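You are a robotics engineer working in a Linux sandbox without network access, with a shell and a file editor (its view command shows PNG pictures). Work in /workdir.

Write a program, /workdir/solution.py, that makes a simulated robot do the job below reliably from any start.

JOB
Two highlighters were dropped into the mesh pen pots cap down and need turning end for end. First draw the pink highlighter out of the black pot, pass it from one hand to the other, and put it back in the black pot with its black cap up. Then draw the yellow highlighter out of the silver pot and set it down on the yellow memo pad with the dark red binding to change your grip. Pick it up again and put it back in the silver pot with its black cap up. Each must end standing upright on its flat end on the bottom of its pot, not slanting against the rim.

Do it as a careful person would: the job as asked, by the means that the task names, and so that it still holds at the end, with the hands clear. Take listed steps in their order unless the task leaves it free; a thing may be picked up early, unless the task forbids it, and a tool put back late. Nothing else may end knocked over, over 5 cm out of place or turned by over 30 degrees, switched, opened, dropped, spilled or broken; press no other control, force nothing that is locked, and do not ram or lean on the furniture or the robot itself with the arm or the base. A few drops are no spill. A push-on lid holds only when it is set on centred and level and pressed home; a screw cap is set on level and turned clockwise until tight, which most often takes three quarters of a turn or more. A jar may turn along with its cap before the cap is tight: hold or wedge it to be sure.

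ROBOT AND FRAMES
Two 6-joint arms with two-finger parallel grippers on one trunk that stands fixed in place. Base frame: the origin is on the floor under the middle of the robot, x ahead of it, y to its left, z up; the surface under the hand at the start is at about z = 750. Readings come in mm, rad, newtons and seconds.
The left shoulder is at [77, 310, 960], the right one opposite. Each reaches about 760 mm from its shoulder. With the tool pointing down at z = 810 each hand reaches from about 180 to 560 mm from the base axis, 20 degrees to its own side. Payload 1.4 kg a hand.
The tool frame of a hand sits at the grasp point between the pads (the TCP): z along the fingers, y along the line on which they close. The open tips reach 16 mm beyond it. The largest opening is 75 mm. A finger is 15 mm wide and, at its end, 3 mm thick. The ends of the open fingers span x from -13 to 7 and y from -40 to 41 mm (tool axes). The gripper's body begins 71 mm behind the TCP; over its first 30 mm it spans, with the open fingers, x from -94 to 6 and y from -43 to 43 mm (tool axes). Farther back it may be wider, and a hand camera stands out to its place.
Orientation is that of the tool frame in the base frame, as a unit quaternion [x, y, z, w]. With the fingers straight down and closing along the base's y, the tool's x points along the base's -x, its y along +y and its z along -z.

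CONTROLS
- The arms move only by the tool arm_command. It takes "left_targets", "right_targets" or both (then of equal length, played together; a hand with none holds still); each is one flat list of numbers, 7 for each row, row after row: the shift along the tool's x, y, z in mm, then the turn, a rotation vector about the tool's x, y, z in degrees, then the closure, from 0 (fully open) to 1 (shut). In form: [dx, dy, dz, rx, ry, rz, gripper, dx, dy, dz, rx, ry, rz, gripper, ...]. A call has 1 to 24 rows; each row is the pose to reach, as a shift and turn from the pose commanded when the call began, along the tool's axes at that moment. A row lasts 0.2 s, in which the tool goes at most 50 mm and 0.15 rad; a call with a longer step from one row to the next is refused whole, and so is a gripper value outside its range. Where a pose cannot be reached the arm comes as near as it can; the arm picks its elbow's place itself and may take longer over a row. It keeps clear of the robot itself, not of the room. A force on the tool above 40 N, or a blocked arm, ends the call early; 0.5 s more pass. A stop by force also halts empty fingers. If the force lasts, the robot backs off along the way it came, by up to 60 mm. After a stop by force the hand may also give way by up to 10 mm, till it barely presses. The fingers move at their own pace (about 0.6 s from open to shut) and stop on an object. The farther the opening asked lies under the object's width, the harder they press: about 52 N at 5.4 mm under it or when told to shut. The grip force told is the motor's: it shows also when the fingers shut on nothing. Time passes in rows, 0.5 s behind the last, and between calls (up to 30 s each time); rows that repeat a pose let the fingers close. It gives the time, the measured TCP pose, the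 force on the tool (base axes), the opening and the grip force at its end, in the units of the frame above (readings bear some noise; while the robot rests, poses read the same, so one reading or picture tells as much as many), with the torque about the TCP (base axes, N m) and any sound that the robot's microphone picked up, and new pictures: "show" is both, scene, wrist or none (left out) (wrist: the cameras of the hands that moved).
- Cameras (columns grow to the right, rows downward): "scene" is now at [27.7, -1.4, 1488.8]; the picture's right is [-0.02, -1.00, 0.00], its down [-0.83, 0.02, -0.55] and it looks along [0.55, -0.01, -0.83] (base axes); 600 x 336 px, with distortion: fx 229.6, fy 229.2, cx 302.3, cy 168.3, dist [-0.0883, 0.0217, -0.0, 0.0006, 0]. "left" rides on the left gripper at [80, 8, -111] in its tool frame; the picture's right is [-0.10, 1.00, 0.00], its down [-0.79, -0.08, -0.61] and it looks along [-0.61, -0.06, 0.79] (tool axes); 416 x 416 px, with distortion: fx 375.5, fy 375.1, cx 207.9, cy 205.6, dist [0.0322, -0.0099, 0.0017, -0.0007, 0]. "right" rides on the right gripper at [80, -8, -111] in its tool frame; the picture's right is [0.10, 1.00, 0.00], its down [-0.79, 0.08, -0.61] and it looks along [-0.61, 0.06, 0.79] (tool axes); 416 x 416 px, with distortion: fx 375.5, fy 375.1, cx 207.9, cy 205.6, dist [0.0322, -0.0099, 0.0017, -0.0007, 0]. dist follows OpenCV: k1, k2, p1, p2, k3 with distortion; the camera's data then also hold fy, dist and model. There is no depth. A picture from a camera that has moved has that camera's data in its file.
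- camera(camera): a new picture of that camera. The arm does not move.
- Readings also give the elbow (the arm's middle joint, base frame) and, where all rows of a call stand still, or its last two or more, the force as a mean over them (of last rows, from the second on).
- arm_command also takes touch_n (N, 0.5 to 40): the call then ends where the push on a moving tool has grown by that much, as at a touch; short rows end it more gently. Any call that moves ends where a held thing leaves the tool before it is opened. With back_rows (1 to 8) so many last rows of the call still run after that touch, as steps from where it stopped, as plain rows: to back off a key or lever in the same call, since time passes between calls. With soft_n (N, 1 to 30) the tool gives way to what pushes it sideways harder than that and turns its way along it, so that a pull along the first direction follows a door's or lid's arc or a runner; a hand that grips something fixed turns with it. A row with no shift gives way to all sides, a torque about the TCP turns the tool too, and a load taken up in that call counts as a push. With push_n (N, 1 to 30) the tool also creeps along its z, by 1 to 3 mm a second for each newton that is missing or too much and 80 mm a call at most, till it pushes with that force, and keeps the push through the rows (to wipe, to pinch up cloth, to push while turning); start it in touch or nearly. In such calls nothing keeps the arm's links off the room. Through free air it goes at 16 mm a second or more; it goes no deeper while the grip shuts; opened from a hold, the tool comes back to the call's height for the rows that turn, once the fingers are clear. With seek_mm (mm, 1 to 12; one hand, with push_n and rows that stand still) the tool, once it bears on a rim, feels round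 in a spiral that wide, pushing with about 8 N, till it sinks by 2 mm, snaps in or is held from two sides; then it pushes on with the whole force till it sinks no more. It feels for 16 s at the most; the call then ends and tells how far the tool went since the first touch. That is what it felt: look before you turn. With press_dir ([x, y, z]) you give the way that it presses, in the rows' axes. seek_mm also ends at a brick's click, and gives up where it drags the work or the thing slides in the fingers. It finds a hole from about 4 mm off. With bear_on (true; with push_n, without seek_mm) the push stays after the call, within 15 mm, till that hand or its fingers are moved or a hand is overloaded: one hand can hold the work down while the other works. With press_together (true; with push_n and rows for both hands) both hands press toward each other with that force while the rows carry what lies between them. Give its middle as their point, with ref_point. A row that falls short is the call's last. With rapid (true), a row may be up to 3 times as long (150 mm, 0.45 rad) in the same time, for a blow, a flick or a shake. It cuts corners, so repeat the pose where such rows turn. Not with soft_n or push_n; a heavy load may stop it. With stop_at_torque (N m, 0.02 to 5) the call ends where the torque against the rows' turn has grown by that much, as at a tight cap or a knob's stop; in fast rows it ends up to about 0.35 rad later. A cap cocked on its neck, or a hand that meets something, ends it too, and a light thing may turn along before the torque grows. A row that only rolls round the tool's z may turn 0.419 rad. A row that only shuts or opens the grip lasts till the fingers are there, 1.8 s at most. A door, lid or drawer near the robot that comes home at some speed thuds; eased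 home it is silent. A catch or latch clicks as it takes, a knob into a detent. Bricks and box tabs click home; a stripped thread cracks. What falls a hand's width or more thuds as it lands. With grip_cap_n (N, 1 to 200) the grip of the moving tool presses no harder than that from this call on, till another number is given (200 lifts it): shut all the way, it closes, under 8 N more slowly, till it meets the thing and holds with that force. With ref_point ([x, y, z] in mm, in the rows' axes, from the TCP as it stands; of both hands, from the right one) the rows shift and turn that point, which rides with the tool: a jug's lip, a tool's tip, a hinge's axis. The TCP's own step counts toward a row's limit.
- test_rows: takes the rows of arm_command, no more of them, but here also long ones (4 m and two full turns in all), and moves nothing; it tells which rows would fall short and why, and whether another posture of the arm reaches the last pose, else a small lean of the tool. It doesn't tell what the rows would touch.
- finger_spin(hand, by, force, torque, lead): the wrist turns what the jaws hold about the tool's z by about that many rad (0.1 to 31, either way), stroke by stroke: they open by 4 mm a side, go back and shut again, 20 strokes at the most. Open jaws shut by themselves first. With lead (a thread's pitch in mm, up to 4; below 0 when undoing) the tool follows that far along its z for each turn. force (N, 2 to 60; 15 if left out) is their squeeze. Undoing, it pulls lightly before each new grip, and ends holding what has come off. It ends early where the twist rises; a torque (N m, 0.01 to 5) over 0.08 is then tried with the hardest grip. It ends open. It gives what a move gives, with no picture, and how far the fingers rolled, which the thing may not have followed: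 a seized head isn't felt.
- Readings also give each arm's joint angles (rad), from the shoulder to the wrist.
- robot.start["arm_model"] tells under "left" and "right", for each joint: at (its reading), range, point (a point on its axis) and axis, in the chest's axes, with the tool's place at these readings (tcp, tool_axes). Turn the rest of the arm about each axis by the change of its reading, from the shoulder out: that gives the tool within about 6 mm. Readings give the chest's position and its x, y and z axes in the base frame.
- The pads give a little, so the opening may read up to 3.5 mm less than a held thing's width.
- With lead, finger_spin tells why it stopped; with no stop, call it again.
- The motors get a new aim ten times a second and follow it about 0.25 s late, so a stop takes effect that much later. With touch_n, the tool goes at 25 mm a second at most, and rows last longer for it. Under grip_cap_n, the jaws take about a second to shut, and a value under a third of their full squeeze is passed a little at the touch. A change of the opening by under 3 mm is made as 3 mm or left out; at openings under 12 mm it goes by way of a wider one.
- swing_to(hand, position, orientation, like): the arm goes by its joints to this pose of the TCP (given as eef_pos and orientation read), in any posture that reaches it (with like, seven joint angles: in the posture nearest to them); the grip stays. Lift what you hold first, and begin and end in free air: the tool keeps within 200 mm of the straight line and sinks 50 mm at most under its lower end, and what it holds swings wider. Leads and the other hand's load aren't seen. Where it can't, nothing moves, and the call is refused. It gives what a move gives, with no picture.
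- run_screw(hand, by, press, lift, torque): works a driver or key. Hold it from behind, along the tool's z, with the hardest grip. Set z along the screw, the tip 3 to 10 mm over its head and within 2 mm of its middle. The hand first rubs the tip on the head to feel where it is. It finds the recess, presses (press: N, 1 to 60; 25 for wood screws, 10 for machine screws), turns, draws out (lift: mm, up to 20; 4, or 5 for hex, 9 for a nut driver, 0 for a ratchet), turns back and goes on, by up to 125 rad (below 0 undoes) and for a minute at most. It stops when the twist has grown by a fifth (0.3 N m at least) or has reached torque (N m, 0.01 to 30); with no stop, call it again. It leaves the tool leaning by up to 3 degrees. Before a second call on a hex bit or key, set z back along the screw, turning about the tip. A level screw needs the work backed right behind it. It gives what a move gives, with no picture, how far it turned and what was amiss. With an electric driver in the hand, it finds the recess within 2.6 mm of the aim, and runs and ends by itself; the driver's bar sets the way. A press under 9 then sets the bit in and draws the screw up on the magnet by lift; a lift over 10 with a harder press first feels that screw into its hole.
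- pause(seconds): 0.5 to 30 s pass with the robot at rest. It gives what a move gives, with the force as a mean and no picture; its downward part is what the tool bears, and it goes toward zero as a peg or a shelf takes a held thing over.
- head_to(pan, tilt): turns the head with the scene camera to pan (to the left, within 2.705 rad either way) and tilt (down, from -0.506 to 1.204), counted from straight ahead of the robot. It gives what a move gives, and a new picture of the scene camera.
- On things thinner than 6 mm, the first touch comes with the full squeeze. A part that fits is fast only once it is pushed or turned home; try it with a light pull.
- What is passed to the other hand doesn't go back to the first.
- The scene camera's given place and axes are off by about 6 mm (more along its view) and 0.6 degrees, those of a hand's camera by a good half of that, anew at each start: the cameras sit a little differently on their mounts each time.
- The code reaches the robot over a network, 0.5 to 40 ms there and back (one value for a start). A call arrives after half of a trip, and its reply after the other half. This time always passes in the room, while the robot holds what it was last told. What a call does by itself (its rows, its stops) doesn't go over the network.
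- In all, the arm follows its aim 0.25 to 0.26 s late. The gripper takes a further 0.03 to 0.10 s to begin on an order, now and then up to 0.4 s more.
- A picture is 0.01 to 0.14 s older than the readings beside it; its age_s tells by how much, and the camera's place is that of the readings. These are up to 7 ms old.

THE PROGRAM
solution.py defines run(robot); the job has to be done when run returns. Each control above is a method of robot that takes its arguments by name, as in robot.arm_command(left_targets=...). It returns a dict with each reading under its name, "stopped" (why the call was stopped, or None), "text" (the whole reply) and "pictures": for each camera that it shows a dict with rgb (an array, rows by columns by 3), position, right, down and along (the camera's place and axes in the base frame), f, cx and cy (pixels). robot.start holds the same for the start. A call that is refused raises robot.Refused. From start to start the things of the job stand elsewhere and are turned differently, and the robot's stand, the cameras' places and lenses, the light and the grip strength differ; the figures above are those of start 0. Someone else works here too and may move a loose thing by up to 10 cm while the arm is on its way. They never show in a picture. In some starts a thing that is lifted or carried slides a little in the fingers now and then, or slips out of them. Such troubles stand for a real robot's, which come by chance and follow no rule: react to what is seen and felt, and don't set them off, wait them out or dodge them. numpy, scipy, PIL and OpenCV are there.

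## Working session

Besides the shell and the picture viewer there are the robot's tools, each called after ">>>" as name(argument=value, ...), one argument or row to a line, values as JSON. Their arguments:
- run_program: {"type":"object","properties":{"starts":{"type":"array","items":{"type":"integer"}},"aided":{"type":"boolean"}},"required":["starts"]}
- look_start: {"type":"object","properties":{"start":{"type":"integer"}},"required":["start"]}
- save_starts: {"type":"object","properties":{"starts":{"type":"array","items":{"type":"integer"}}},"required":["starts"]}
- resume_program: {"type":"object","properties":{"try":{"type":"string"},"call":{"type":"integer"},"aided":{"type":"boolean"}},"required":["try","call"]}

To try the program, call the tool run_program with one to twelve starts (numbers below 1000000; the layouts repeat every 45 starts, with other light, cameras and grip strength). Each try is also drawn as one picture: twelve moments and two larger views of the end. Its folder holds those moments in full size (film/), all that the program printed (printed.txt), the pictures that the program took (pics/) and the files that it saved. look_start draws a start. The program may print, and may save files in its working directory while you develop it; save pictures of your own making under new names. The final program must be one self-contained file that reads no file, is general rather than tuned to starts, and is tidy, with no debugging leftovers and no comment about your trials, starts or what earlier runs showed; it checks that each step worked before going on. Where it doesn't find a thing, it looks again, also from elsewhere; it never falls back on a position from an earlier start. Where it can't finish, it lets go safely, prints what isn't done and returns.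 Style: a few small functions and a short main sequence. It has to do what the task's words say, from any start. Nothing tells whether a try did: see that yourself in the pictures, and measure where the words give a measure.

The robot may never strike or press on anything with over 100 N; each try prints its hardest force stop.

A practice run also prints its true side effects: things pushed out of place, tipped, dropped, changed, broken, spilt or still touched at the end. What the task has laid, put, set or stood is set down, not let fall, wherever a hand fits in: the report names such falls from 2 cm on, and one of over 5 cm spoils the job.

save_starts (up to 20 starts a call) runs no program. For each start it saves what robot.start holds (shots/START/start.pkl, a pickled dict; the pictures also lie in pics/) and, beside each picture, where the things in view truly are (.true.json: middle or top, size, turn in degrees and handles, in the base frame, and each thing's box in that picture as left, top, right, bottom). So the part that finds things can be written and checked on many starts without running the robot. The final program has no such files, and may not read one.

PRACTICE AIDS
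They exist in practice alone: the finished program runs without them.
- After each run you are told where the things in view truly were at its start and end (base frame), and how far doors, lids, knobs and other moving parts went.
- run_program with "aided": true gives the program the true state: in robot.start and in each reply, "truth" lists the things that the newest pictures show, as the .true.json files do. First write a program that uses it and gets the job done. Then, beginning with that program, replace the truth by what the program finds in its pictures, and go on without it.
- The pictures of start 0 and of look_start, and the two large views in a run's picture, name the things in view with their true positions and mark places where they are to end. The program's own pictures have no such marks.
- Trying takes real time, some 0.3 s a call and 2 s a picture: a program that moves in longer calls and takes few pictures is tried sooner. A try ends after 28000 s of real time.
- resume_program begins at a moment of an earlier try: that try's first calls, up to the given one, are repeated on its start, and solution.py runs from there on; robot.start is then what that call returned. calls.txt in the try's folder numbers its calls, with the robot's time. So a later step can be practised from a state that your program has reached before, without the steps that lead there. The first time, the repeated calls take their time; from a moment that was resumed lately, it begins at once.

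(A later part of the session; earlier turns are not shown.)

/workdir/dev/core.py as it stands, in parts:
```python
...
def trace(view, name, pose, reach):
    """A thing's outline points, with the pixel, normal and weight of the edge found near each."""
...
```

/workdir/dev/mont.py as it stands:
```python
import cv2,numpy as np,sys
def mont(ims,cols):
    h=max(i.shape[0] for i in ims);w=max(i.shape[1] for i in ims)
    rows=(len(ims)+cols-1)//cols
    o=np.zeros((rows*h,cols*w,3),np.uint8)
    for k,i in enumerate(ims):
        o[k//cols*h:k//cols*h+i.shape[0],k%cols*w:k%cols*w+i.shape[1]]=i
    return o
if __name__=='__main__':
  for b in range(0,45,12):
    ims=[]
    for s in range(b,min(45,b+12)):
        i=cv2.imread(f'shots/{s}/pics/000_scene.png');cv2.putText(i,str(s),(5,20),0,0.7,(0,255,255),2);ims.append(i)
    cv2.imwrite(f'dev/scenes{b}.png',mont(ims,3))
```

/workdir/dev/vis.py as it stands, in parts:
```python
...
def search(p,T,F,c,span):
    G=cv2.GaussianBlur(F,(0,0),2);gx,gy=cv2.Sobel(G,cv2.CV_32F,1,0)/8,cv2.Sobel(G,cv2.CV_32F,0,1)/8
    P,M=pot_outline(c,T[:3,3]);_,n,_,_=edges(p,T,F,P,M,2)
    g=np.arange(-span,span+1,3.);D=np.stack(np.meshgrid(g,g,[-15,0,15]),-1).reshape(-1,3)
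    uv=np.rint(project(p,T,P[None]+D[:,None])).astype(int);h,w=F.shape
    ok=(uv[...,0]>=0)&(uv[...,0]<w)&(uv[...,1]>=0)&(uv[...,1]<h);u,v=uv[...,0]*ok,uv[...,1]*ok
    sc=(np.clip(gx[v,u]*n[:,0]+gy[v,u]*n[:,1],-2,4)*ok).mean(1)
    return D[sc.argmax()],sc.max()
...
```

```bash
cd /workdir/dev/src; cat f_steps.py; cat ../wrap.py; cat ../solution_wrap.py; cat ../build.sh
```

```text
# ---------------------------------------------------------------- steps

def grip_choices():
    """Poses of a pen in the tool's axes, for grips at either end, and a cost for each."""
    grips, costs = [], []
    for angle, depth in grid([-75, -60, -45, -20, 0, 20, 40, 60, 75, 90, 105], [4, 11]):
        free, pinch = np.sin(angle * DEG) * X + np.cos(angle * DEG) * Z, np.array([1, 0, depth])
        for origin, axis in ((pinch - 10 * free, free), (pinch + (PEN_LENGTH - 13) * free, -free)):
            grips.append(frame(origin, axis, np.cross(Y, axis)))
            costs.append(0.15 * (depth - 4) + 1.5 * (angle < -30))
    return np.array(grips), np.array(costs)


GRIPS, GRIP_COSTS = grip_choices()
RAISES = np.array([0, 1, 2, 4, 7, 11])  # how far short of its support a pen may have to be let go
STEADY_REACH = 710.0  # farther from its shoulder, a hand is too jerky to grip beside a rim
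OVER_PAD, OVER_POT = 70 * Z, 112 * Z  # from where a pen is lowered
SPOTS = grid(np.arange(385, 570, 30), np.arange(-210, 220, 30), [TABLE])  # to put things down, clear of the edge


def by_cap(grips):
    return norm(grips[..., :3, 3]) > PEN_LENGTH / 2


def way_out(pen):
    """The lift that takes a pen out of a pot without dragging on the wall or the rim."""
    return 115 * unit(Z + 0.7 * pen[2, 2] * pen[:3, 2])


def stand_options(desk, arm, name, grips):
    """For each grip: poses of the pen upright in its pot, free end down, and their costs."""
    middle = desk.homes.get(POT_OF[name], desk.things[POT_OF[name]])[:3, 3]
    home = arm.way_home(middle)
    pens = rigid(middle + POT_FLOOR * Z + np.clip(norm(home) - STEADY_REACH, 0, 15) * unit(home)) @ spins(36)
    pens = np.where(by_cap(grips)[:, None, None, None], pens, pens @ FLIP)
    return pens, desk.rate_visits(arm, pens @ inverse(grips)[:, None], OVER_POT)


def stand_cost(desk, arm, name):
    return np.where(by_cap(GRIPS), stand_options(desk, arm, name, GRIPS)[1].min(1), np.inf)


def finish_cost(desk, arm, name):
    """For each grip by this arm: the cost of standing the pen, directly or by way of the other hand."""
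    if name in desk.takers:
        return stand_cost(desk, arm, name) + (0 if arm is desk.takers[name] else np.inf)
    passing = (GRIP_COSTS + stand_cost(desk, arm.other, name)).min() + 10 * by_cap(GRIPS)
    return passing if name == "pink" else np.where(by_cap(GRIPS), stand_cost(desk, arm, name), passing + 12)


def lay_options(desk, arm, name, grips):
    """For each grip: poses of the pen on the pad, and their costs, with that of going on from there."""
    pad, spots, axes = desk.things["pad"], grid([-22, 0, 22], [-40, 0, 40], [0])[:, None], circle(24)
    pens = lying(desk, apply(pad, spots), axes @ pad[:3, :3].T).reshape(-1, 1, 4, 4) @ spins(2)
    overhang = (abs(spots) + PEN_LENGTH / 2 * abs(axes) - [*PAD_HALF, 0]).clip(0).sum(-1)
    regrip = np.full(len(pens), 50 if name == "yellow" and not desk.laid else np.inf)
    for taker in desk.arms:
        for grip, cost in zip(GRIPS, GRIP_COSTS + finish_cost(desk, taker, name)):
            if np.isfinite(cost):
                regrip = np.minimum(regrip, cost + desk.rate_visits(taker, pens @ inverse(grip), 115 * Z).min(1))
    onward = regrip + (norm(spots) / 40 + overhang / 15).ravel()
    cost = desk.rate_visits(arm, pens @ inverse(grips)[:, None, None], OVER_PAD) + onward[:, None]
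    return np.tile(pens.reshape(-1, 4, 4), (len(grips), 1, 1, 1)), cost.reshape(len(grips), -1)


def onward_cost(desk, arm, name, pen):
    """For each grip by this arm: the cost of all that follows the pick."""
    finish = finish_cost(desk, arm, name)
    if arm is not desk.takers.get(name, arm) or name == "pink" and potted(desk, name, pen) and name not in desk.takers:
        return finish
    laying = lay_options(desk, arm, name, GRIPS)[1].min(1)
    return laying if name == "yellow" and not desk.laid else np.minimum(finish, laying + 20)


def pick_risk(desk, arm, tools):
    """The cost of what makes a grip unsure: a slant, a poor view, a pot close by, a long reach."""
    below_rim = (TABLE + POT_RIM + 10 - (tools @ arm.mount)[..., 2, 3]).clip(0)
    swept = np.vstack([finger for opening in (AJAR, 27, 14) for finger in fingers(opening)])
    room = np.min([distance_to(pot, desk.things[pot], apply(tools, swept[:, :3])) - swept[:, 3]
                   for pot in POT_OF.values()], (0, -1))
    reach = norm(arm.way_home(tools[..., :3, 3]))
    risk = 4 * abs(tools[..., 2, 1]) + below_rim / 50 + 20 * np.exp(-room / 2) + (reach - 600).clip(0) / 30
    return np.where((reach < STEADY_REACH) & (room > 1), risk, np.inf)


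def plan_pick(desk, name):
    """Costs by arm, grip and turn about the pen, and the pen's poses for those turns."""
    pen = desk.things.pop(name)
    onward = [onward_cost(desk, arm, name, pen) + GRIP_COSTS for arm in desk.arms]
    desk.things[name], pens = pen, pen @ spins(36)
    tools = pens @ inverse(GRIPS)[:, None]
    return np.array([desk.rate_visits(arm, tools, way_out(pen)) + pick_risk(desk, arm, tools) + cost[:, None]
                     for arm, cost in zip(desk.arms, onward)]), pens


def carry_pot(desk, arm, name, goal):
    """Carry a pen's pot by its rim to another place."""
    pot, lift = POT_OF[name], (PAD_TOP + 12) * Z
    locate(desk, pot)
    start = desk.things.pop(pot)
    shift, radial = rigid(goal[:3, 3] - start[:3, 3]), np.tile(circle(24), (2, 1))
    tangent = np.cross(Z, radial) * np.repeat([1, -1], 24)[:, None]
    rim = frame(start[:3, 3] + POT_WALL * radial + (POT_RIM - 9) * Z, -Z, tangent)
    tools = rim @ rigid(turn=along(np.linspace(-30, 45, 6) * DEG, Y))[:, None] @ rigid(-8 * Z)
    cost = desk.rate_visits(arm, tools, lift, 26) + 0.2 * abs(np.arange(6) - 3)[:, None]
    desk.things.pop(name, None)
    for share in (0.25, 0.5, 0.75, 1):
        cost += desk.rate_visits(arm, rigid(share * shift[:3, 3]) @ tools, lift, 26) / 2
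    desk.things[pot] = start
    tool = tools[cheapest(cost, f"carry the {pot}")]
    desk.park(arm.other)
    desk.travel(arm, tool @ rigid(-STANDOFF * Z))
    seen = sight(desk, arm, snapshot(arm, start[:3, 3]), pot, 0.25)  # from so near, only part of it shows
    if not seen or norm(desk.things[pot][:3, 3] - start[:3, 3]) > 6:
        arm.shunned.append(arm.q)
        raise Setback(f"the {pot} is not seen where it was")
    arm.opening, arm.retreat = 26, arm.pose()
    arm.glide(tool @ rigid(-25 * Z))
    arm.glide(tool, 10, 1.5)
    arm.grip(SHUT)
    for stop in (rigid(lift) @ tool, rigid(lift) @ shift @ tool, shift @ tool):
        arm.retreat = stop @ rigid(-STANDOFF * Z)
        arm.glide(stop, 8, 2)
    desk.things[pot] = goal
    arm.let_go(26)
    locate(desk, pot)


def fetch_pot(desk, name):
    """Bring a pot to where the farther arm has a good choice of grips on its pen."""
    def cost_at(goal):
        shift = rigid(goal - before[pot][:3, 3])
        desk.things = before | {thing: shift @ before[thing] for thing in (pot, name)}
        return np.sort(plan_pick(desk, name)[0], None)[8] + norm(shift[:3, 3]) / 60

    pot, before = POT_OF[name], desk.things
    desk.homes.setdefault(pot, before[pot])
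    way = np.linspace(before[pot][:3, 3], SPOTS, 20)
    free = distance_to("pad", before["pad"], SPOTS) > POT_RADIUS + 6
    for other in set(POT_OF.values()) - {pot}:
        room = distance_to(other, before[other], way)
        free &= room.min(0) >= room[0].clip(None, POT_RADIUS + 25)
    costs = [cost_at(goal) if clear else np.inf for goal, clear in zip(SPOTS, free)]
    desk.things = before
    goal = SPOTS[cheapest(costs, f"bring the {pot} nearer")]
    carry_pot(desk, max(desk.arms, key=lambda arm: arm.side * before[pot][1, 3]), name, rigid(goal))


def return_pot(desk, arm, name):
    pot = POT_OF[name]
    carry_pot(desk, arm, name, desk.homes[pot])
    if norm(desk.things[pot][:3, 3] - desk.homes[pot][:3, 3]) < 25:
        del desk.homes[pot]


def close_on(desk, arm, pen, grip, observe):
    """Reach for a pen along the fingers, correcting the way by what is seen, and grip it."""
    arm.opening = AJAR
    desk.travel(arm, pen @ inverse(grip) @ rigid(-STANDOFF * Z))
    arm.retreat = arm.pose()
    arm.shunned.append(arm.q)  # until the grip has worked
    for distance, tolerance in ((30, 3), (0, 1.5), (0, 1.3)):
        seen = observe()
        pen = frame(seen[:3, 3], seen[:3, 2], pen[:3, 0])
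        arm.glide(pen @ inverse(grip) @ rigid(-distance * Z), 12, tolerance)
    arm.grip(SHUT)
    if not 10 < arm.gap < 14.7:
        raise Setback(f"the {arm.name} hand did not close squarely on the pen")
    arm.shunned.pop()
    arm.held, arm.retreat = grip, None


def pick(desk, name):
    def observe():
        pinch = (pens[turn] @ inverse(GRIPS[grip]))[:3, 3]
        desk.things[name] = watch_resting(snapshot(arm, pinch), name, desk.things[name], pinch)
        return desk.things[name]

    cost, pens = plan_pick(desk, name)
    if np.isinf(cost).all() and name == "pink" and name not in desk.takers and potted(desk, name, pens[0]):
        return fetch_pot(desk, name)
    which, grip, turn = cheapest(cost, f"grip the {name} pen")
    arm = desk.arms[which]
    desk.park(arm.other)
    close_on(desk, arm, pens[turn], GRIPS[grip], observe)
    arm.retreat = rigid(way_out(desk.things.pop(name))) @ arm.pose()
    arm.withdraw()


def plan_handover(desk, giver, name):
    """Where the giver holds the pen out, and the pen's pose and grip for the other hand."""
    taker = giver.other
    grip_cost = GRIP_COSTS + stand_cost(desk, taker, name).clip(None, 30)
    grip_cost[by_cap(GRIPS) == by_cap(giver.held)] = np.inf
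    grips = np.argsort(grip_cost)[:3]
    middles = RANDOM.uniform([330, -100, 890], [480, 150, 990], (400, 3))
    pens = (frame(middles, RANDOM.normal(size=(400, 3))) @ rigid(-PEN_LENGTH / 2 * Z))[:, None] @ spins(12)
    offers, takes = pens @ inverse(giver.held), pens[:, None] @ inverse(GRIPS[grips])[:, None]
    give = desk.rate_visits(giver, offers, -30 * Z)
    take = desk.rate_visits(taker, takes, -30 * Z) + grip_cost[grips, None]
    total = give.min(1) + take.min((1, 2)) + middles[:, 2] / 200
    plans = []
    for k in np.argsort(total)[:min(40, np.isfinite(total).sum())]:
        offer, (grip, turn) = offers[k, give[k].argmin()], cheapest(take[k], "take the pen")
        (a, a_radii), (b, b_radii) = [arm.spheres(arm.solve(tool @ rigid(along([0, -STANDOFF], Z))), AJAR)
                                      for arm, tool in ((giver, offer), (taker, takes[k, grip, turn]))]
        apart = min((distance_to_spheres(centres, a_radii, b) - b_radii).min() for centres in a)
        plans.append((total[k] + np.exp((50 - apart) / 10), offer, pens[k, turn], GRIPS[grips[grip]]))
    return plans[cheapest([plan[0] for plan in plans], "pass the pen")[0]][1:]


def hand_over(desk, giver, name):
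    taker = giver.other
    offer, pen, grip = plan_handover(desk, giver, name)
    desk.park(taker)
    desk.travel(giver, offer)
    close_on(desk, taker, pen, grip, lambda: watch_held(giver, name, [taker, giver]))
    desk.takers[name] = taker
    giver.let_go(LOOSE, AJAR + 10)
    desk.park(giver)


def lower(desk, arm, name, pen):
    """Bring the held pen down from above into this pose, watching how it sits in the fingers."""
    def goal():
        tools = rigid(along(RAISES, Z)) @ pen @ inverse(arm.held)
        return tools[cheapest(desk.rate(arm, tools) + RAISES, f"set the {name} pen down")]

    watch_held(arm, name, [arm, arm.other])
    arm.retreat = rigid(OVER_POT) @ goal()
    arm.glide(arm.retreat, 20, 5)
    for _ in range(3):
        tool = goal()
        arm.glide(rigid(8 * Z) @ tool, 20, 2)
        watch_held(arm, name, [arm, arm.other])
        if norm(between(tool, goal())[3:]) < 2 * DEG:
            break
    arm.glide(goal(), 2, 1.3)


def lay(desk, arm, name, pen):
    """Lay the held pen down in this pose."""
    tool = pen @ inverse(arm.held)
    desk.park(arm.other)
    desk.travel(arm, rigid(OVER_PAD) @ tool)
    arm.retreat = arm.pose()
    arm.glide(rigid(8 * Z) @ tool, 20, 2)
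    arm.glide(tool, 2, 2)
    desk.things[name], desk.just_laid = pen, True
    arm.let_go(LOOSE, 24, AJAR)


def stand(desk, arm, name, pen):
    """Stand the held pen in its pot, while the other hand watches from the side."""
    pot, helper, tool = POT_OF[name], arm.other, pen @ inverse(arm.held)
    planned_for = desk.things[pot]
    desk.park(helper)
    desk.travel(arm, rigid(OVER_POT) @ tool)
    arm.claims = list(arm.solve(np.array([tool, tool @ rigid(-STANDOFF * Z)])))
    points = np.r_[apply(planned_for, EXTENT[pot]), apply(rigid(OVER_POT) @ pen, EXTENT[name] * [0.5, 0.5, 0.8])]
    view = look_at(desk, helper, points, 240, lambda toward, q: 5 * (1 - abs(toward @ tool[:3, 1])))
    if not sight(desk, helper, view, pot):
        helper.shunned.append(helper.q)
        locate(desk, pot)
        raise Setback(f"the {pot} was not in sight")
    shift = (desk.things[pot] - planned_for)[:3, 3]
    if norm(shift) > 15:
        raise Setback(f"the {pot} has been moved")
    lower(desk, arm, name, rigid(shift) @ pen)
    desk.things[name] = arm.pose() @ arm.held
    arm.let_go(LOOSE, 24, AJAR + 15)


def put_aside(desk, arm, name):
    """Let go of a pen as low over a free part of the desk as the hand can bring it."""
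    axes = unit(RANDOM.normal(size=(4000, 3)) * [1, 1, 0.4])
    middles = RANDOM.choice(SPOTS, len(axes)) + along(PEN_RADIUS + PEN_LENGTH / 2 * abs(axes[:, 2]), Z)
    pens = frame(middles - PEN_LENGTH / 2 * axes, axes, RANDOM.normal(size=axes.shape))
    crowding = sum((90 - distance_to(*thing, middles)).clip(0) for thing in desk.things.items())
    cost = desk.rate_visits(arm, pens @ inverse(arm.held), OVER_PAD) + middles[:, 2] + crowding
    lay(desk, arm, name, pens[cheapest(cost, "let go")])


def may_stand(desk, name):
    return name in desk.takers if name == "pink" else desk.laid


def go_on(desk, arm, name):
    """Take the next step with a held pen: stand it, pass it, lay it down or else put it back."""
    pot, held = POT_OF[name], arm.held[None]
    if pot in desk.homes:
        return return_pot(desk, arm.other, name)
    (upright, standing), (flat, laying) = stand_options(desk, arm, name, held), lay_options(desk, arm, name, held)
    can_stand = by_cap(arm.held) and np.isfinite(standing).any()
    passing = name == "pink" or desk.laid and not by_cap(arm.held)
    if may_stand(desk, name) and can_stand:
        stand(desk, arm, name, upright[0, standing.argmin()])
    elif passing and name not in desk.takers and np.isfinite(stand_cost(desk, arm.other, name)).any():
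        hand_over(desk, arm, name)
    elif np.isfinite(laying).any():
        lay(desk, arm, name, flat[0, laying.argmin()])
    elif np.isfinite(standing).any():
        stand(desk, arm, name, upright[0, standing.argmin()])
    else:
        put_aside(desk, arm, name)
"development wrapper: logs replies, prints a trace and saves overlays"
import sys,os,pickle,time,traceback
import core
from core import *
from mont import mont
np.set_printoptions(precision=1,suppress=True,linewidth=200)
LOG=[];SHOTS=[];STATE={'t':0,'n':0};TR=None
def note(*a):
    TR.write(f"[{STATE['n']} {STATE['t']:.0f}s] "+' '.join(str(x) for x in a)+'\n');TR.flush()
class Proxy:
    def __init__(s,r): s.r=r;s.start=r.start;s.Refused=r.Refused
    def __getattr__(s,n):
        def f(**k):
            r=getattr(s.r,n)(**k);STATE['t']=r.get('t',STATE['t']);STATE['n']+=1
            LOG.append((n,k,{a:b for a,b in r.items() if a not in('pictures','arm_model')}))
            if r.get('stopped'): note('STOPPED',r['stopped'])
            return r
        return f
def pen(T): return f'mid{pen_point(T)} ax{T[:3,2]*100} tilt {np.degrees(np.arccos(T[2,2].clip(-1,1))):.1f}'
def overlay(v,name,pose,label):
    S=2 if v.image.shape[1]<500 else 1.38
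    im=(v.image*1.25).clip(0,255).astype(np.uint8)[...,::-1].copy();im[v.hidden>0]=im[v.hidden>0]//2+np.uint8([50,0,0])
    im=cv2.resize(im,None,fx=S,fy=S,interpolation=cv2.INTER_CUBIC)
    if pose is not None:
        P,px,n,w=trace(v,name,pose,2)
        for a,ww in zip(v.project(apply(pose,P)),w): cv2.circle(im,tuple(((a+.5)*S).clip(-9,3000).astype(int)),2,(0,255,0) if ww>.5 else(0,0,255),-1)
    k=len(SHOTS);cv2.putText(im,f'{k} c{STATE["n"]} {label}',(5,28),0,.95,(255,255,0),2);SHOTS.append(1);cv2.imwrite(f'ov/{k:03d}.jpg',im)
CASES=[]
def hook(obj,name,after=None,before=None):
    f=getattr(obj,name)
    def g(*a,**k):
        if before: before(*a,**k)
        r=f(*a,**k)
        if after: after(r,*a,**k)
        return r
    setattr(obj,name,g)
def pack(v): return (v.lens,v.pose.copy(),v.image[0,0]*0+v.image.sum((0,1))/np.maximum(v.lens['rgb'].sum((0,1)),1),np.packbits(v.hidden))
def a_fit(r,views,name,pose,*a):
    if sys._getframe(2).f_code.co_name=='inspect_pen' and a[1][0]==4: return
    note(' fit',len(SHOTS),name,f'share {r[1]:.2f} moved',between(pose,r[0])*[1,1,1,57.3,57.3,57.3],pen(r[0]) if name in POT_OF else r[0][:3,3])
    CASES.append(dict(k=len(SHOTS),name=name,views=[pack(v) for v in views],pose=pose,args=a,out=r))
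    for v in views: overlay(v,name,r[0],f'{name} {r[1]:.2f}')
def a_match(r,views,name,poses,least):
    sc=scores(views,name,poses).max() if len(poses) else 0
    if r is None or sc<.45: note(' match',name,f'{sc:.2f}','' if r is not None else 'NONE')
    if r is None:
        CASES.append(dict(k=len(SHOTS),name=name,views=[pack(v) for v in views],pose=None))
        overlay(views[0],name,None,f'NO {name} {sc:.2f}')
def a_cheap(r,cost,what):
    if what!='take the pen' and (what!='get a view' or np.asarray(cost)[r]>9) and np.ndim(cost)+(len(cost)!=6)>1: note(' plan',what,f'{np.asarray(cost)[r]:.1f}',[int(x) for x in r])
def a_glide(r,arm,tool,pace=20,tolerance=3):
    note(' glide',arm.name,'miss',between(arm.pose(),tool)*[1,1,1,57.3,57.3,57.3],"tol",tolerance,'at',tool[:3,3])
def ang(h): 
    f=h[:3,2]*(-1 if by_cap(h) else 1);e=pen_point(h,PEN_LENGTH*by_cap(h))
    return f'alpha {np.degrees(np.arctan2(f[0],f[2])):.1f} skew {f[1]*57.3:.1f} end {e} {"cap" if by_cap(h) else "flat"}'
def install():
    hook(core,'fit',a_fit);hook(core,'best_match',a_match);hook(core,'cheapest',a_cheap);hook(Arm,'glide',a_glide)
    hook(Arm,'grip',lambda r,arm,o:note(' grip',arm.name,o,'gap',arm.gap))
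    hook(core,'watch_held',lambda r,h,n,l:note(' held',h.name,ang(h.held)))
    hook(core,'close_on',before=lambda d,arm,p,g,o:note('CLOSE_ON',arm.name,ang(g),pen(p)))
    hook(core,'survey',lambda r,d:note('CAL',*[f'{a.name} {a.errors[:7]/DEG} {a.errors[7:10]} {a.errors[10:]/DEG}' for a in d.arms],{n:T[:3,3].round(1).tolist() for n,T in d.things.items()}))
    for n in('pick','hand_over','lay','stand','put_aside','locate','carry_pot','recover'):
        hook(core,n,before=lambda *a,n=n:note(n.upper(),*[x if isinstance(x,str) else x.name for x in a if isinstance(x,(str,Arm))]))
    def say(*a): note('PRINT',*a);print(f"[{STATE['n']}]",*a)
    core.print=say
def run(robot,main=None):
    global TR
    os.makedirs('ov',exist_ok=True);TR=open('trace.txt','w');install();t=time.process_time()
    try: (main or core.run)(Proxy(robot))
    except Exception: note(traceback.format_exc());print(traceback.format_exc()[-600:])
    finally:
        note('cpu',time.process_time()-t);pickle.dump((LOG,CASES),open('log.pkl','wb'))
import sys
sys.path.insert(0, '/workdir/dev')
from wrap import run
cat /workdir/dev/src/*.py > /workdir/dev/core.py
```

```bash
cd /workdir/runs; ls | tail -30; sed -n 1,400p 031_start72/trace.txt | cut -c1-200 | grep -v glide | sed -n 25,140p
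```

```text
026_start59
026_start93
027_start143
027_start188
027_start233
027_start51
027_start52
027_start56
028_start233
029_start233
030_start278
030_start323
030_start58
030_start60
030_start61
030_start62
030_start63
030_start64
030_start65
030_start66
031_start368
031_start413
031_start458
031_start67
031_start68
031_start69
031_start70
031_start71
031_start72
031_start75
[56 78s]  fit 19 pink share 0.76 moved [-0.1 -0.1 -2.4 -0.1  0.1  0. ] mid[480.5 195.7 814.1] ax[ 50.1  -9.3 -86.1] tilt 149.4
[59 82s]  fit 20 pink share 0.51 moved [-1.3  0.5  0.2 -0.1 -0.  -0. ] mid[481.  196.1 811.2] ax[ 49.9  -9.3 -86.1] tilt 149.5
[59 82s]  fit 21 pink share 0.52 moved [ 0.3  0.1  1.7 -0.1 -0.  -0. ] mid[482.  195.8 809.9] ax[ 49.8  -9.4 -86.2] tilt 149.5
[61 84s]  fit 22 pink share 0.34 moved [-0.4  0.2  0.2 -0.   0.1 -0. ] mid[480.8 195.9 810.9] ax[ 50.   -9.3 -86.1] tilt 149.4
[61 84s]  fit 23 pink share 0.43 moved [ 1.8  0.5  6.6 -0.  -0.1 -0. ] mid[485.5 194.5 806.2] ax[ 49.9  -9.4 -86.1] tilt 149.5
[63 86s]  grip left 0.0 gap 13.5
[64 89s] HAND_OVER left pink
[64 89s]  plan pass the pen 6.0 [3]
[66 92s] CLOSE_ON right alpha 75.0 skew 0.0 end [-11.6   0.    0.6] cap mid[469.9  50.4 981. ] ax[ 65.8 -69.3 -29.3] tilt 107.0
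[70 97s]  fit 24 pink share 0.35 moved [ 2.2 -0.1 -0.6  0.2 -0.5 -0. ] mid[467.7  51.1 978.8] ax[ 65.4 -69.6 -29.5] tilt 107.1
[70 97s]  fit 26 pink share 0.34 moved [0.9 0.9 5.2 0.  2.  0. ] mid[466.5  49.7 979.7] ax[ 65.7 -69.4 -29.4] tilt 107.1
[70 97s]  held left alpha -20.5 skew -0.2 end [ 6.6 -0.1  1.8] flat
[73 100s]  fit 28 pink share 0.37 moved [ 0.   0.1 -0.3  0.2 -0.   0. ] mid[467.6  51.5 978.9] ax[ 65.4 -69.6 -29.5] tilt 107.1
[73 100s]  fit 30 pink share 0.37 moved [ 0.3  0.1 -3.1  0.2 -2.5  0. ] mid[467.7  51.5 978.9] ax[ 65.5 -69.6 -29.5] tilt 107.2
[73 100s]  held left alpha -20.5 skew -0.2 end [6.8 0.1 1.5] flat
[77 104s]  fit 32 pink share 0.40 moved [-0.6  0.1 -0.9  0.1  0.2  0. ] mid[467.2  52.1 979.5] ax[ 65.5 -69.4 -29.8] tilt 107.4
[77 104s]  fit 34 pink share 0.38 moved [-1.6  1.3 -4.3 -0.1  2.6  0. ] mid[466.   51.1 980.2] ax[ 65.8 -69.2 -29.6] tilt 107.2
[77 104s]  held left alpha -20.3 skew -0.1 end [6.5 0.1 0.5] flat
[80 108s]  grip right 0.0 gap 13.8
[81 109s]  grip left 18.0 gap 18.4
[82 110s]  grip left 50.0 gap 50.5
[85 114s] STAND right pink
[90 121s]  fit 36 black pot share 0.68 moved [ 1.3  2.7 -1.1  0.1  0.   0. ] [486.3 192.7 748.9]
[92 123s]  fit 37 pink share 0.57 moved [ 0.4 -0.5  0.6 -0.3  0.  -0. ] mid[488.2 193.9 932.7] ax[ -0.2   0.  100. ] tilt 0.1
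[92 123s]  fit 39 pink share 0.57 moved [ 0.3 -0.6  3.5 -0.3  0.  -0. ] mid[488.2 193.8 932.7] ax[ -0.3   0.  100. ] tilt 0.2
[92 123s]  held right alpha 75.0 skew -0.3 end [-12.2   0.1   0.9] cap
[97 129s]  fit 41 pink share 0.38 moved [ 0.4 -0.6  0.1 -0.4  0.1 -0. ] mid[487.8 193.9 826.7] ax[ -0.    0.1 100. ] tilt 0.0
[97 129s]  fit 43 pink share 0.39 moved [ 0.1 -0.6  6.1 -0.4  0.1 -0. ] mid[487.7 193.7 826.6] ax[  0.1   0.1 100. ] tilt 0.1
[97 129s]  held right alpha 75.1 skew -0.4 end [-12.5   0.2   1.5] cap
[101 134s]  grip right 18.0 gap 17.8
[102 136s]  grip right 24 gap 24.0
[103 137s]  grip right 55.0 gap 54.8
[104 138s] LOCATE pink
[109 146s]  fit 45 black pot share 0.75 moved [-1.5 -2.   0.1  0.1 -0.   0. ] [488.5 193.  750.1]
[112 151s]  fit 46 black pot share 0.68 moved [-2.1 -1.2 -0.1 -0.   0.  -0. ] [487.9 193.8 749.9]
[112 151s]  fit 47 pink share 0.62 moved [-0.  -0.1 -0.4  0.  -0.   0. ] mid[488.  192.3 817.9] ax[ -0.4  -0.3 100. ] tilt 0.3
[112 151s] LOCATE yellow
[120 161s]  fit 49 yellow share 0.30 moved [-0.6 -0.3  0.3 -0.1  0.2 -2.2] mid[ 444.2 -140.1  811.6] ax[  1.4  52.1 -85.4] tilt 148.6
[126 170s]  fit 51 silver pot share 0.54 moved [-1.2  2.1  1.8 -0.   0.  -0. ] [ 443.8 -132.9  751.8]
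[129 174s]  fit 52 yellow share 0.32 moved [ 0.3  0.6  0.2 -0.3  0.  -0. ] mid[ 457.2 -159.3  814.5] ax[ 43.4   1.8 -90.1] tilt 154.3
[135 183s]  fit 54 silver pot share 0.52 moved [-1.9  1.8 -0.3 -0.   0.  -0. ] [ 443.1 -133.2  749.7]
[138 186s]  fit 55 silver pot share 0.49 moved [ 1.  -1.   0.3 -0.1  0.  -0. ] [ 441.  -136.   750.3]
[138 186s]  fit 56 yellow share 0.47 moved [-0.4 -1.5  0.8 -0.   0.2 -0.8] mid[ 440.7 -141.5  811.5] ax[  0.6  51.7 -85.6] tilt 148.9
[138 186s] PICK yellow
[138 186s]  plan grip the yellow pen 9.3 [0, 38, 0]
[140 191s] CLOSE_ON left alpha 90.0 skew 0.0 end [-9.  0. 11.] flat mid[ 440.7 -141.5  812.1] ax[  0.6  51.7 -85.6] tilt 148.9
[143 195s]  fit 58 yellow share 0.36 moved [-0.7  0.4  1.4  0.  -0.  -0. ] mid[ 442.1 -141.4  810.5] ax[  0.6  51.7 -85.6] tilt 148.9
[143 195s]  fit 59 yellow share 0.40 moved [-9.1 -0.1 -4.1 -0.   0.  -0. ] mid[ 441.9 -151.3  809.4] ax[  0.6  51.7 -85.6] tilt 148.9
[145 198s]  fit 60 yellow share 0.27 moved [-0.3 -1.5  0.5  0.  -0.   0. ] mid[ 442.6 -141.5  810.1] ax[  0.6  51.7 -85.6] tilt 148.9
[145 198s]  fit 61 yellow share 0.40 moved [-10.3  -0.7  -6.2   0.    0.    0. ] mid[ 441.7 -153.5  810.2] ax[  0.5  51.7 -85.6] tilt 148.9
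[148 201s]  fit 62 yellow share 0.16 moved [ 0.4 -2.5 -0.4 -0.  -0.   0. ] mid[ 442.1 -141.4  810.6] ax[  0.6  51.6 -85.6] tilt 148.9
[148 201s]  fit 63 yellow share 0.25 moved [-12.7  -1.   -9.9   0.    0.   -0. ] mid[ 440.9 -157.4  812.5] ax[  0.5  51.6 -85.6] tilt 148.9
[150 203s]  grip left 0.0 gap 13.5
[151 205s] LAY left yellow
[160 217s]  grip left 18.0 gap 18.4
[161 218s]  grip left 24 gap 24.3
[162 219s]  grip left 40.0 gap 40.5
[163 221s] LOCATE pad
[166 223s]  fit 64 pad share 0.94 moved [ 5.2 -1.  -0.3  0.1 -0.1 -2.9] [334.2  65.2 749.7]
[166 223s] LOCATE yellow
[175 237s]  fit 65 yellow share 0.88 moved [-1.   0.   0.   0.   0.2 -0.3] mid[335.6  58.5 764.7] ax[21.4 97.7  0.3] tilt 89.8
[175 237s] PICK yellow
[175 237s]  plan grip the yellow pen 3.1 [0, 35, 18]
[177 243s] CLOSE_ON left alpha 75.0 skew 0.0 end [-11.6   0.    7.6] cap mid[335.6  58.5 765.5] ax[21.4 97.7  0. ] tilt 90.0
[180 247s]  fit 67 yellow share 0.36 moved [-0.2 -2.2 -0.9 -0.  -0.   0. ] mid[332.4  58.3 765.2] ax[21.5 97.7 -0. ] tilt 90.0
[180 247s]  fit 68 yellow share 0.45 moved [-9.9  0.4  0.2 -0.  -0.  -0. ] mid[332.8  58.4 755.3] ax[21.6 97.6 -0. ] tilt 90.0
[182 250s]  fit 69 yellow share 0.37 moved [-0.1 -0.5 -0.  -0.   0.   0. ] mid[331.9  58.4 765.2] ax[21.5 97.7  0. ] tilt 90.0
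[182 250s]  fit 70 yellow share 0.49 moved [-7.7  0.3  0.7 -0.1 -0.  -0. ] mid[332.5  59.  757.5] ax[21.8 97.6  0. ] tilt 90.0
[185 253s]  fit 71 yellow share 0.45 moved [-0.4 -0.7 -0.5 -0.1  0.  -0. ] mid[331.3  58.1 764.8] ax[21.8 97.6  0.1] tilt 90.0
[185 253s]  fit 72 yellow share 0.53 moved [-5.2  0.1  0.9 -0.2  0.  -0. ] mid[331.8  58.9 759.7] ax[22.1 97.5  0.1] tilt 90.0
[187 255s]  grip left 0.0 gap 13.8
[188 257s] STAND left yellow
[194 267s]  fit 73 silver pot share 0.50 moved [-1.8  0.5 -0.7 -0.1  0.   0. ] [ 438.2 -134.5  749.3]
[196 269s]  fit 74 yellow share 0.53 moved [-0.2  0.1  0.3  0.2  0.2 -0. ] mid[ 440.7 -135.3  932.8] ax[  0.   -0.3 100. ] tilt 0.2
[196 269s]  fit 76 yellow share 0.52 moved [-0.4  0.1  3.2  0.2  0.2 -0. ] mid[ 440.7 -135.2  932.8] ax[  0.   -0.3 100. ] tilt 0.2
[196 269s]  held left alpha 75.2 skew 0.2 end [-11.8  -0.5   7.7] cap
[200 274s]  fit 78 yellow share 0.30 moved [ 1.1 -0.6  0.1 -0.1 -0.2 -0. ] mid[ 438.7 -135.9  827. ] ax[  0.9  -0.  100. ] tilt 0.5
[200 274s]  fit 80 yellow share 0.28 moved [ 0.9  2.6  6.   0.2 -0.3  0. ] mid[ 438.6 -135.7  826.9] ax[  0.5  -0.1 100. ] tilt 0.3
[200 274s]  held left alpha 74.9 skew -0.1 end [-12.1  -0.4   8.2] cap
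[206 281s]  grip left 18.0 gap 17.8
[207 282s]  grip left 24 gap 23.8
[208 283s]  grip left 55.0 gap 54.8
[209 285s] LOCATE yellow
[214 293s]  fit 82 silver pot share 0.50 moved [ 1.9  1.2 -0.  -0.1  0.1 -0. ] [ 441.9 -133.8  750. ]
[217 298s]  fit 83 yellow share 0.13 moved [ 0.7 -0.3 -0.1 -0.1 -1.1 -0. ] mid[ 437.8 -136.5  818.4] ax[-7.  -0.4 99.8] tilt 4.0
[220 302s]  match yellow 0.30 
[223 305s]  fit 85 silver pot share 0.56 moved [ 0.6 -0.2 -0.4 -0.1  0.   0. ] [ 440.6 -135.2  749.6]
[226 309s]  fit 86 silver pot share 0.59 moved [ 1.9  3.5 -0.9 -0.1  0.   0. ] [ 441.9 -136.5  749.1]
[226 309s]  fit 87 yellow share 0.34 moved [ 0.2  0.1 -0.4  0.1 -0.2 -1.3] mid[ 436.6 -140.7  817.9] ax[ -1.6  -1.3 100. ] tilt 1.2
[229 314s]  match yellow 0.44 
[232 318s]  fit 89 silver pot share 0.58 moved [ 1.8  0.6  0.  -0.  -0.   0. ] [ 441.8 -134.4  750. ]
[235 322s]  fit 90 silver pot share 0.46 moved [ 0.9  1.2 -0.4 -0.1  0.   0. ] [ 440.9 -133.8  749.6]
[235 322s]  fit 91 yellow share 0.44 moved [-0.2  0.  -0.6  0.1  0.1  5.5] mid[ 433.8 -136.9  817.7] ax[ -0.3   1.1 100. ] tilt 0.6
[235 322s] LOCATE pink
[240 327s]  fit 93 black pot share 0.66 moved [ 1.3  1.7 -0.3  0.   0.  -0. ] [486.3 191.7 749.7]
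[243 330s]  fit 94 black pot share 0.71 moved [-1.9  2.5  0.2  0.1 -0.   0. ] [488.1 192.5 750.2]
[243 330s]  fit 95 pink share 0.63 moved [-0.2  0.4 -0.2  0.  -0.   0. ] mid[486.9 189.9 818.1] ax[ -0.   -0.3 100. ] tilt 0.2
[243 330s] PRINT Both highlighters stand cap up in their pots.
[245 333s] cpu 31.071023538
```

```bash
cd /workdir/dev; cat mm.py; R=../runs/031_start72; python mm.py z.png 4 0.55 $R/ov/048.jpg $R/ov/049.jpg $R/ov/050.jpg $R/ov/051.jpg $R/ov/052.jpg $R/ov/053.jpg $R/ov/056.jpg $R/ov/057.jpg $R/ov/083.jpg $R/ov/084.jpg $R/ov/087.jpg $R/ov/088.jpg; sed -n 20,130p $R/trace.txt | grep -n "c1[01]\|^\[11[0-9]\|^\[12" | cut -c1-200
```

```text
import sys,glob,cv2,os
from mont import mont
# usage: mm.py out cols scale files...
out,cols,sc=sys.argv[1],int(sys.argv[2]),float(sys.argv[3]);ims=[]
for f in sys.argv[4:]:
    i=cv2.imread(f);i=cv2.resize(i,None,fx=sc,fy=sc,interpolation=cv2.INTER_AREA if sc<1 else cv2.INTER_CUBIC)
    cv2.putText(i,os.path.basename(f)[:-4],(3,12),0,0.45,(0,255,255),1);ims.append(i)
cv2.imwrite(out,mont(ims,cols))
52:[112 151s]  fit 46 black pot share 0.68 moved [-2.1 -1.2 -0.1 -0.   0.  -0. ] [487.9 193.8 749.9]
53:[112 151s]  fit 47 pink share 0.62 moved [-0.  -0.1 -0.4  0.  -0.   0. ] mid[488.  192.3 817.9] ax[ -0.4  -0.3 100. ] tilt 0.3
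54:[112 151s] LOCATE yellow
55:[120 161s]  fit 49 yellow share 0.30 moved [-0.6 -0.3  0.3 -0.1  0.2 -2.2] mid[ 444.2 -140.1  811.6] ax[  1.4  52.1 -85.4] tilt 148.6
56:[126 170s]  fit 51 silver pot share 0.54 moved [-1.2  2.1  1.8 -0.   0.  -0. ] [ 443.8 -132.9  751.8]
57:[129 174s]  fit 52 yellow share 0.32 moved [ 0.3  0.6  0.2 -0.3  0.  -0. ] mid[ 457.2 -159.3  814.5] ax[ 43.4   1.8 -90.1] tilt 154.3
```

View /workdir/dev/z.png

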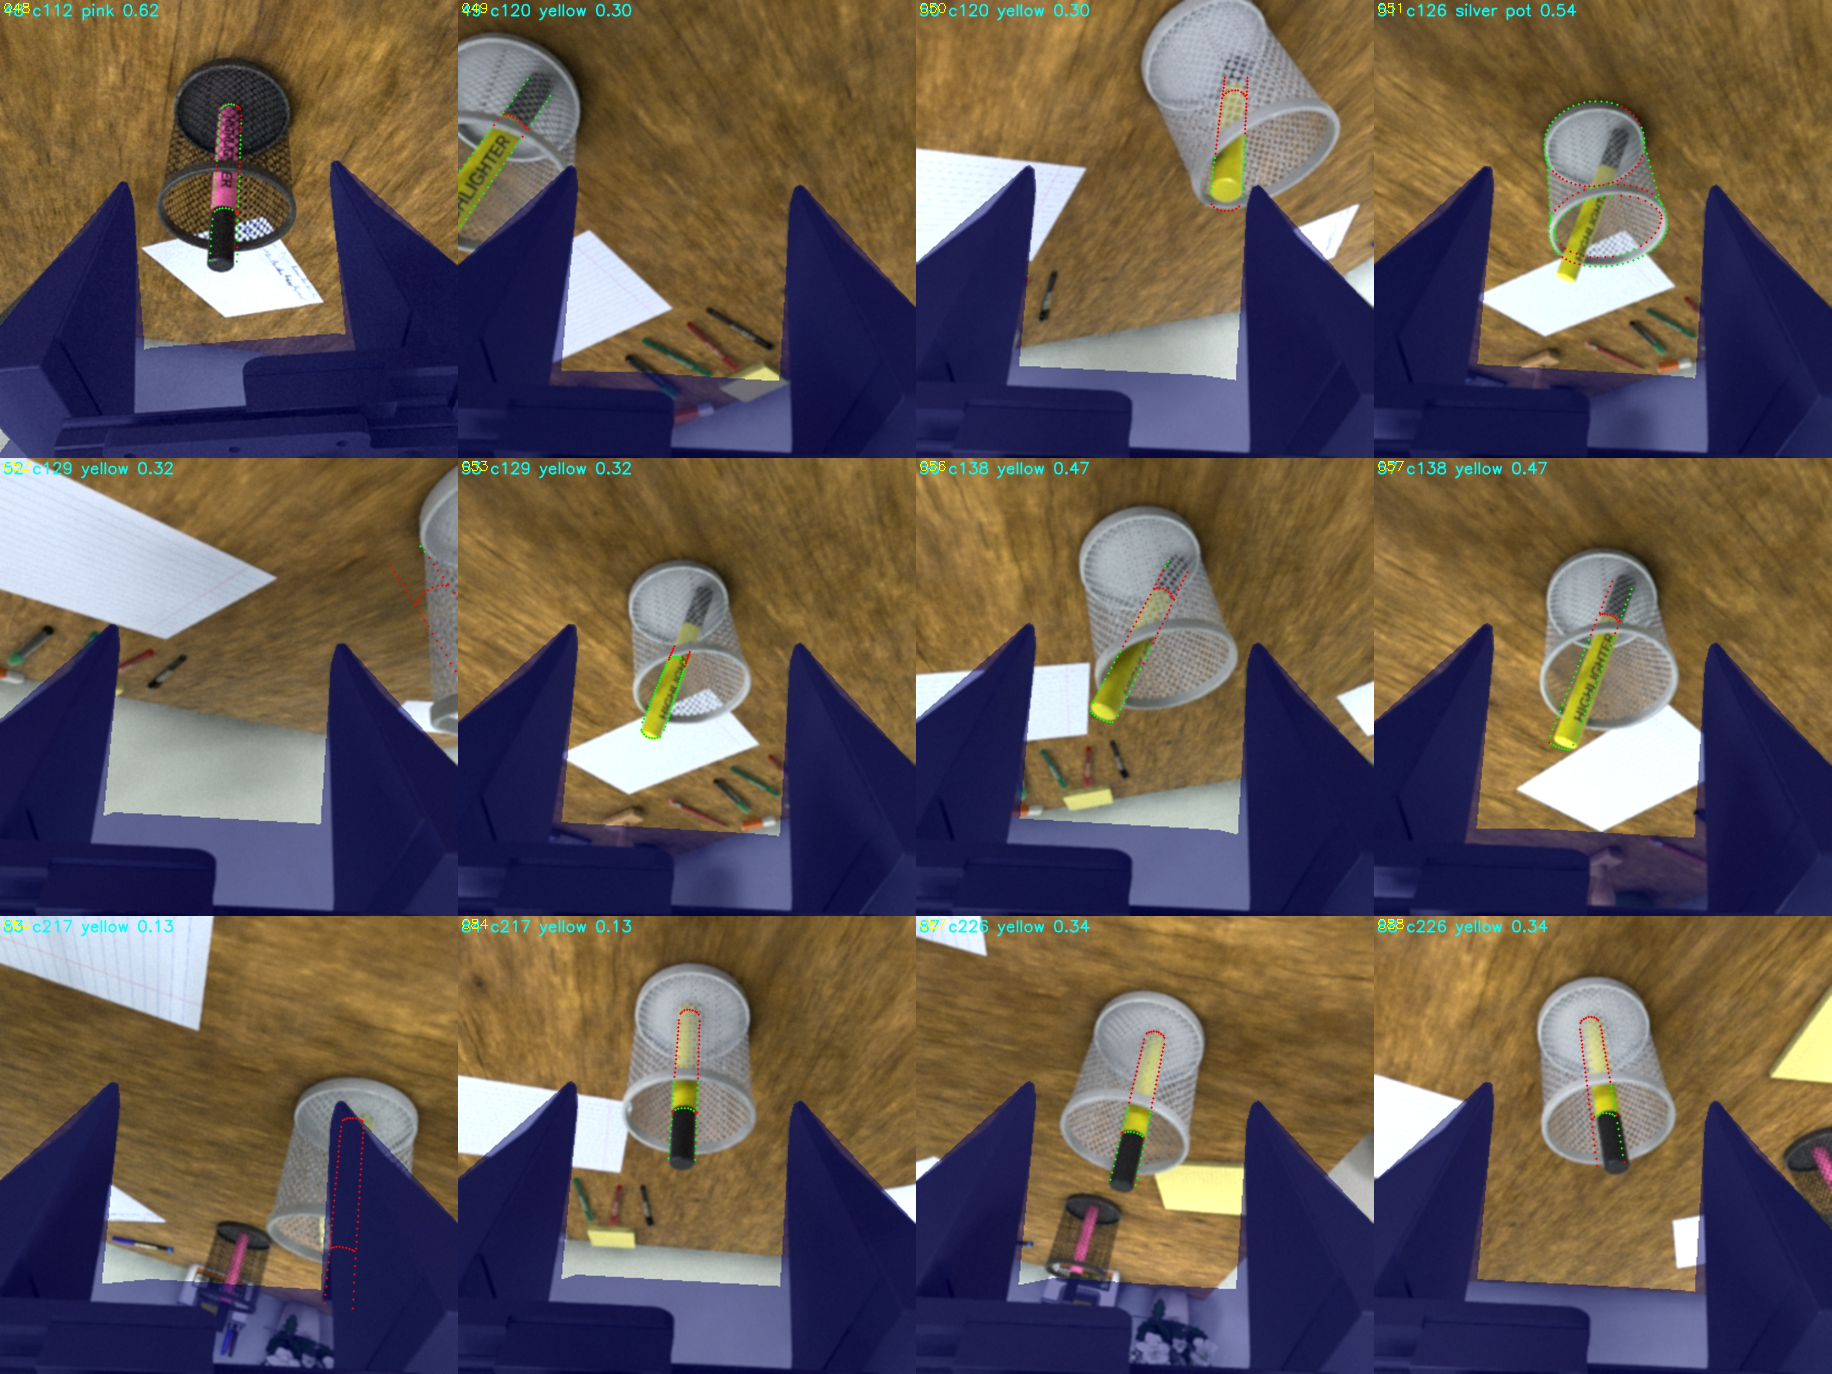

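```bash
cd /workdir/runs; python - <<'E'
import glob,re,collections
rows=[]
for f in sorted(glob.glob('0[2-3]*/trace.txt')):
    cur=None
    for l in open(f):
        m=re.match(r'\[(\d+) \d+s\] ([A-Z_]+) ?(.*)',l)
        if m and m.group(2) in('LOCATE','PICK','STAND','LAY','HAND_OVER','CLOSE_ON','CARRY_POT','PUT_ASIDE'): cur=(m.group(2),m.group(3).strip())
        m=re.search(r'\[(\d+) .*fit (\d+) (pink|yellow) share ([\d.]+).*mid\[(.*?)\].*tilt ([\d.]+)',l)
        if m and cur and cur[0]=='LOCATE':
            rows.append((f.split('/')[0],int(m.group(1)),int(m.group(2)),m.group(3),float(m.group(4)),m.group(5),float(m.group(6))))
import numpy as np
for n in('pink','yellow'):
    for lo,hi in((0,10),(10,60),(60,120),(120,181)):
        s=np.array([r[4] for r in rows if r[3]==n and lo<=r[6]<hi])
        if len(s): print(n,lo,hi,len(s),np.percentile(s,[0,5,10,25,50,90]).round(2))
for r in rows:
    if r[4]<.46: print(r)
E
```

```text
pink 0 10 93 [0.48 0.51 0.52 0.57 0.6  0.69]
pink 120 181 67 [0.54 0.59 0.6  0.66 0.72 0.79]
yellow 0 10 53 [0.13 0.32 0.35 0.45 0.49 0.57]
yellow 60 120 88 [0.65 0.71 0.79 0.84 0.88 0.95]
yellow 120 181 57 [0.19 0.32 0.4  0.51 0.59 0.77]
('023_start27', 150, 63, 'yellow', 0.44, ' 442.2 -142.5  811.8', 149.9)
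('023_start30', 135, 57, 'yellow', 0.28, '501.5 -86.7 813.3', 153.0)
('023_start30', 144, 60, 'yellow', 0.38, '506.1 -86.  812.2', 149.9)
('023_start30', 266, 102, 'yellow', 0.42, '502.8 -76.  818. ', 1.3)
('024_start28', 198, 78, 'yellow', 0.22, '504.8 -27.2 818.2', 0.4)
('024_start28', 207, 82, 'yellow', 0.45, '507.4 -28.8 817.7', 0.2)
('024_start33', 126, 50, 'yellow', 0.34, ' 461.8 -131.   811.6', 149.3)
('024_start33', 211, 82, 'yellow', 0.45, ' 461.3 -125.7  817.7', 0.4)
('024_start36', 130, 50, 'yellow', 0.19, '437.7 -92.9 812.1', 149.1)
('027_start188', 258, 91, 'yellow', 0.43, '548.8 -12.3 817.6', 1.1)
('030_start323', 256, 89, 'yellow', 0.35, '551.3 -16.9 817.8', 0.5)
('030_start62', 127, 51, 'yellow', 0.44, ' 446.9 -139.7  811.9', 149.5)
('030_start62', 207, 78, 'yellow', 0.3, ' 447.2 -131.1  818. ', 0.3)
('030_start65', 204, 79, 'yellow', 0.43, ' 424.1 -137.6  817.6', 0.8)
('030_start66', 191, 79, 'yellow', 0.35, '447.2 -85.1 817.6', 0.4)
('030_start66', 200, 83, 'yellow', 0.43, '444.7 -82.4 817.8', 0.1)
('031_start368', 271, 91, 'yellow', 0.43, '548.8 -15.7 818.1', 0.6)
('031_start67', 121, 51, 'yellow', 0.42, '383.6 -80.1 811.2', 149.0)
('031_start67', 190, 79, 'yellow', 0.37, '375.8 -77.2 818. ', 1.2)
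('031_start72', 120, 49, 'yellow', 0.3, ' 444.2 -140.1  811.6', 148.6)
('031_start72', 129, 52, 'yellow', 0.32, ' 457.2 -159.3  814.5', 154.3)
('031_start72', 217, 83, 'yellow', 0.13, ' 437.8 -136.5  818.4', 4.0)
('031_start72', 226, 87, 'yellow', 0.34, ' 436.6 -140.7  817.9', 1.2)
('031_start72', 235, 91, 'yellow', 0.44, ' 433.8 -136.9  817.7', 0.6)
```

```bash
cd /workdir/dev; cat cases.py; cat ed.py; nproc
```

```text
import pickle,glob,numpy as np
from core import *
np.set_printoptions(precision=2,suppress=True,linewidth=200)
def unpack(p):
    lens,pose,gain,hid=p;v=View(lens,pose,lens['rgb']*gain);v.hidden=np.unpackbits(hid)[:v.hidden.size].reshape(v.hidden.shape);return v
def load(*runs):
    for d in sorted(sum([glob.glob(f'/workdir/runs/{r}_start*') for r in runs],[])):
        try: C=pickle.load(open(d+'/log.pkl','rb'))[1]
        except Exception as e: continue
        for c in C: c['run']=d.split('/')[-1];yield c
def sub(f,a,b):
    s=open('/workdir/dev/src/'+f).read();assert s.count(a)==1,(f,a,s.count(a));open('/workdir/dev/src/'+f,'w').write(s.replace(a,b))
2
```

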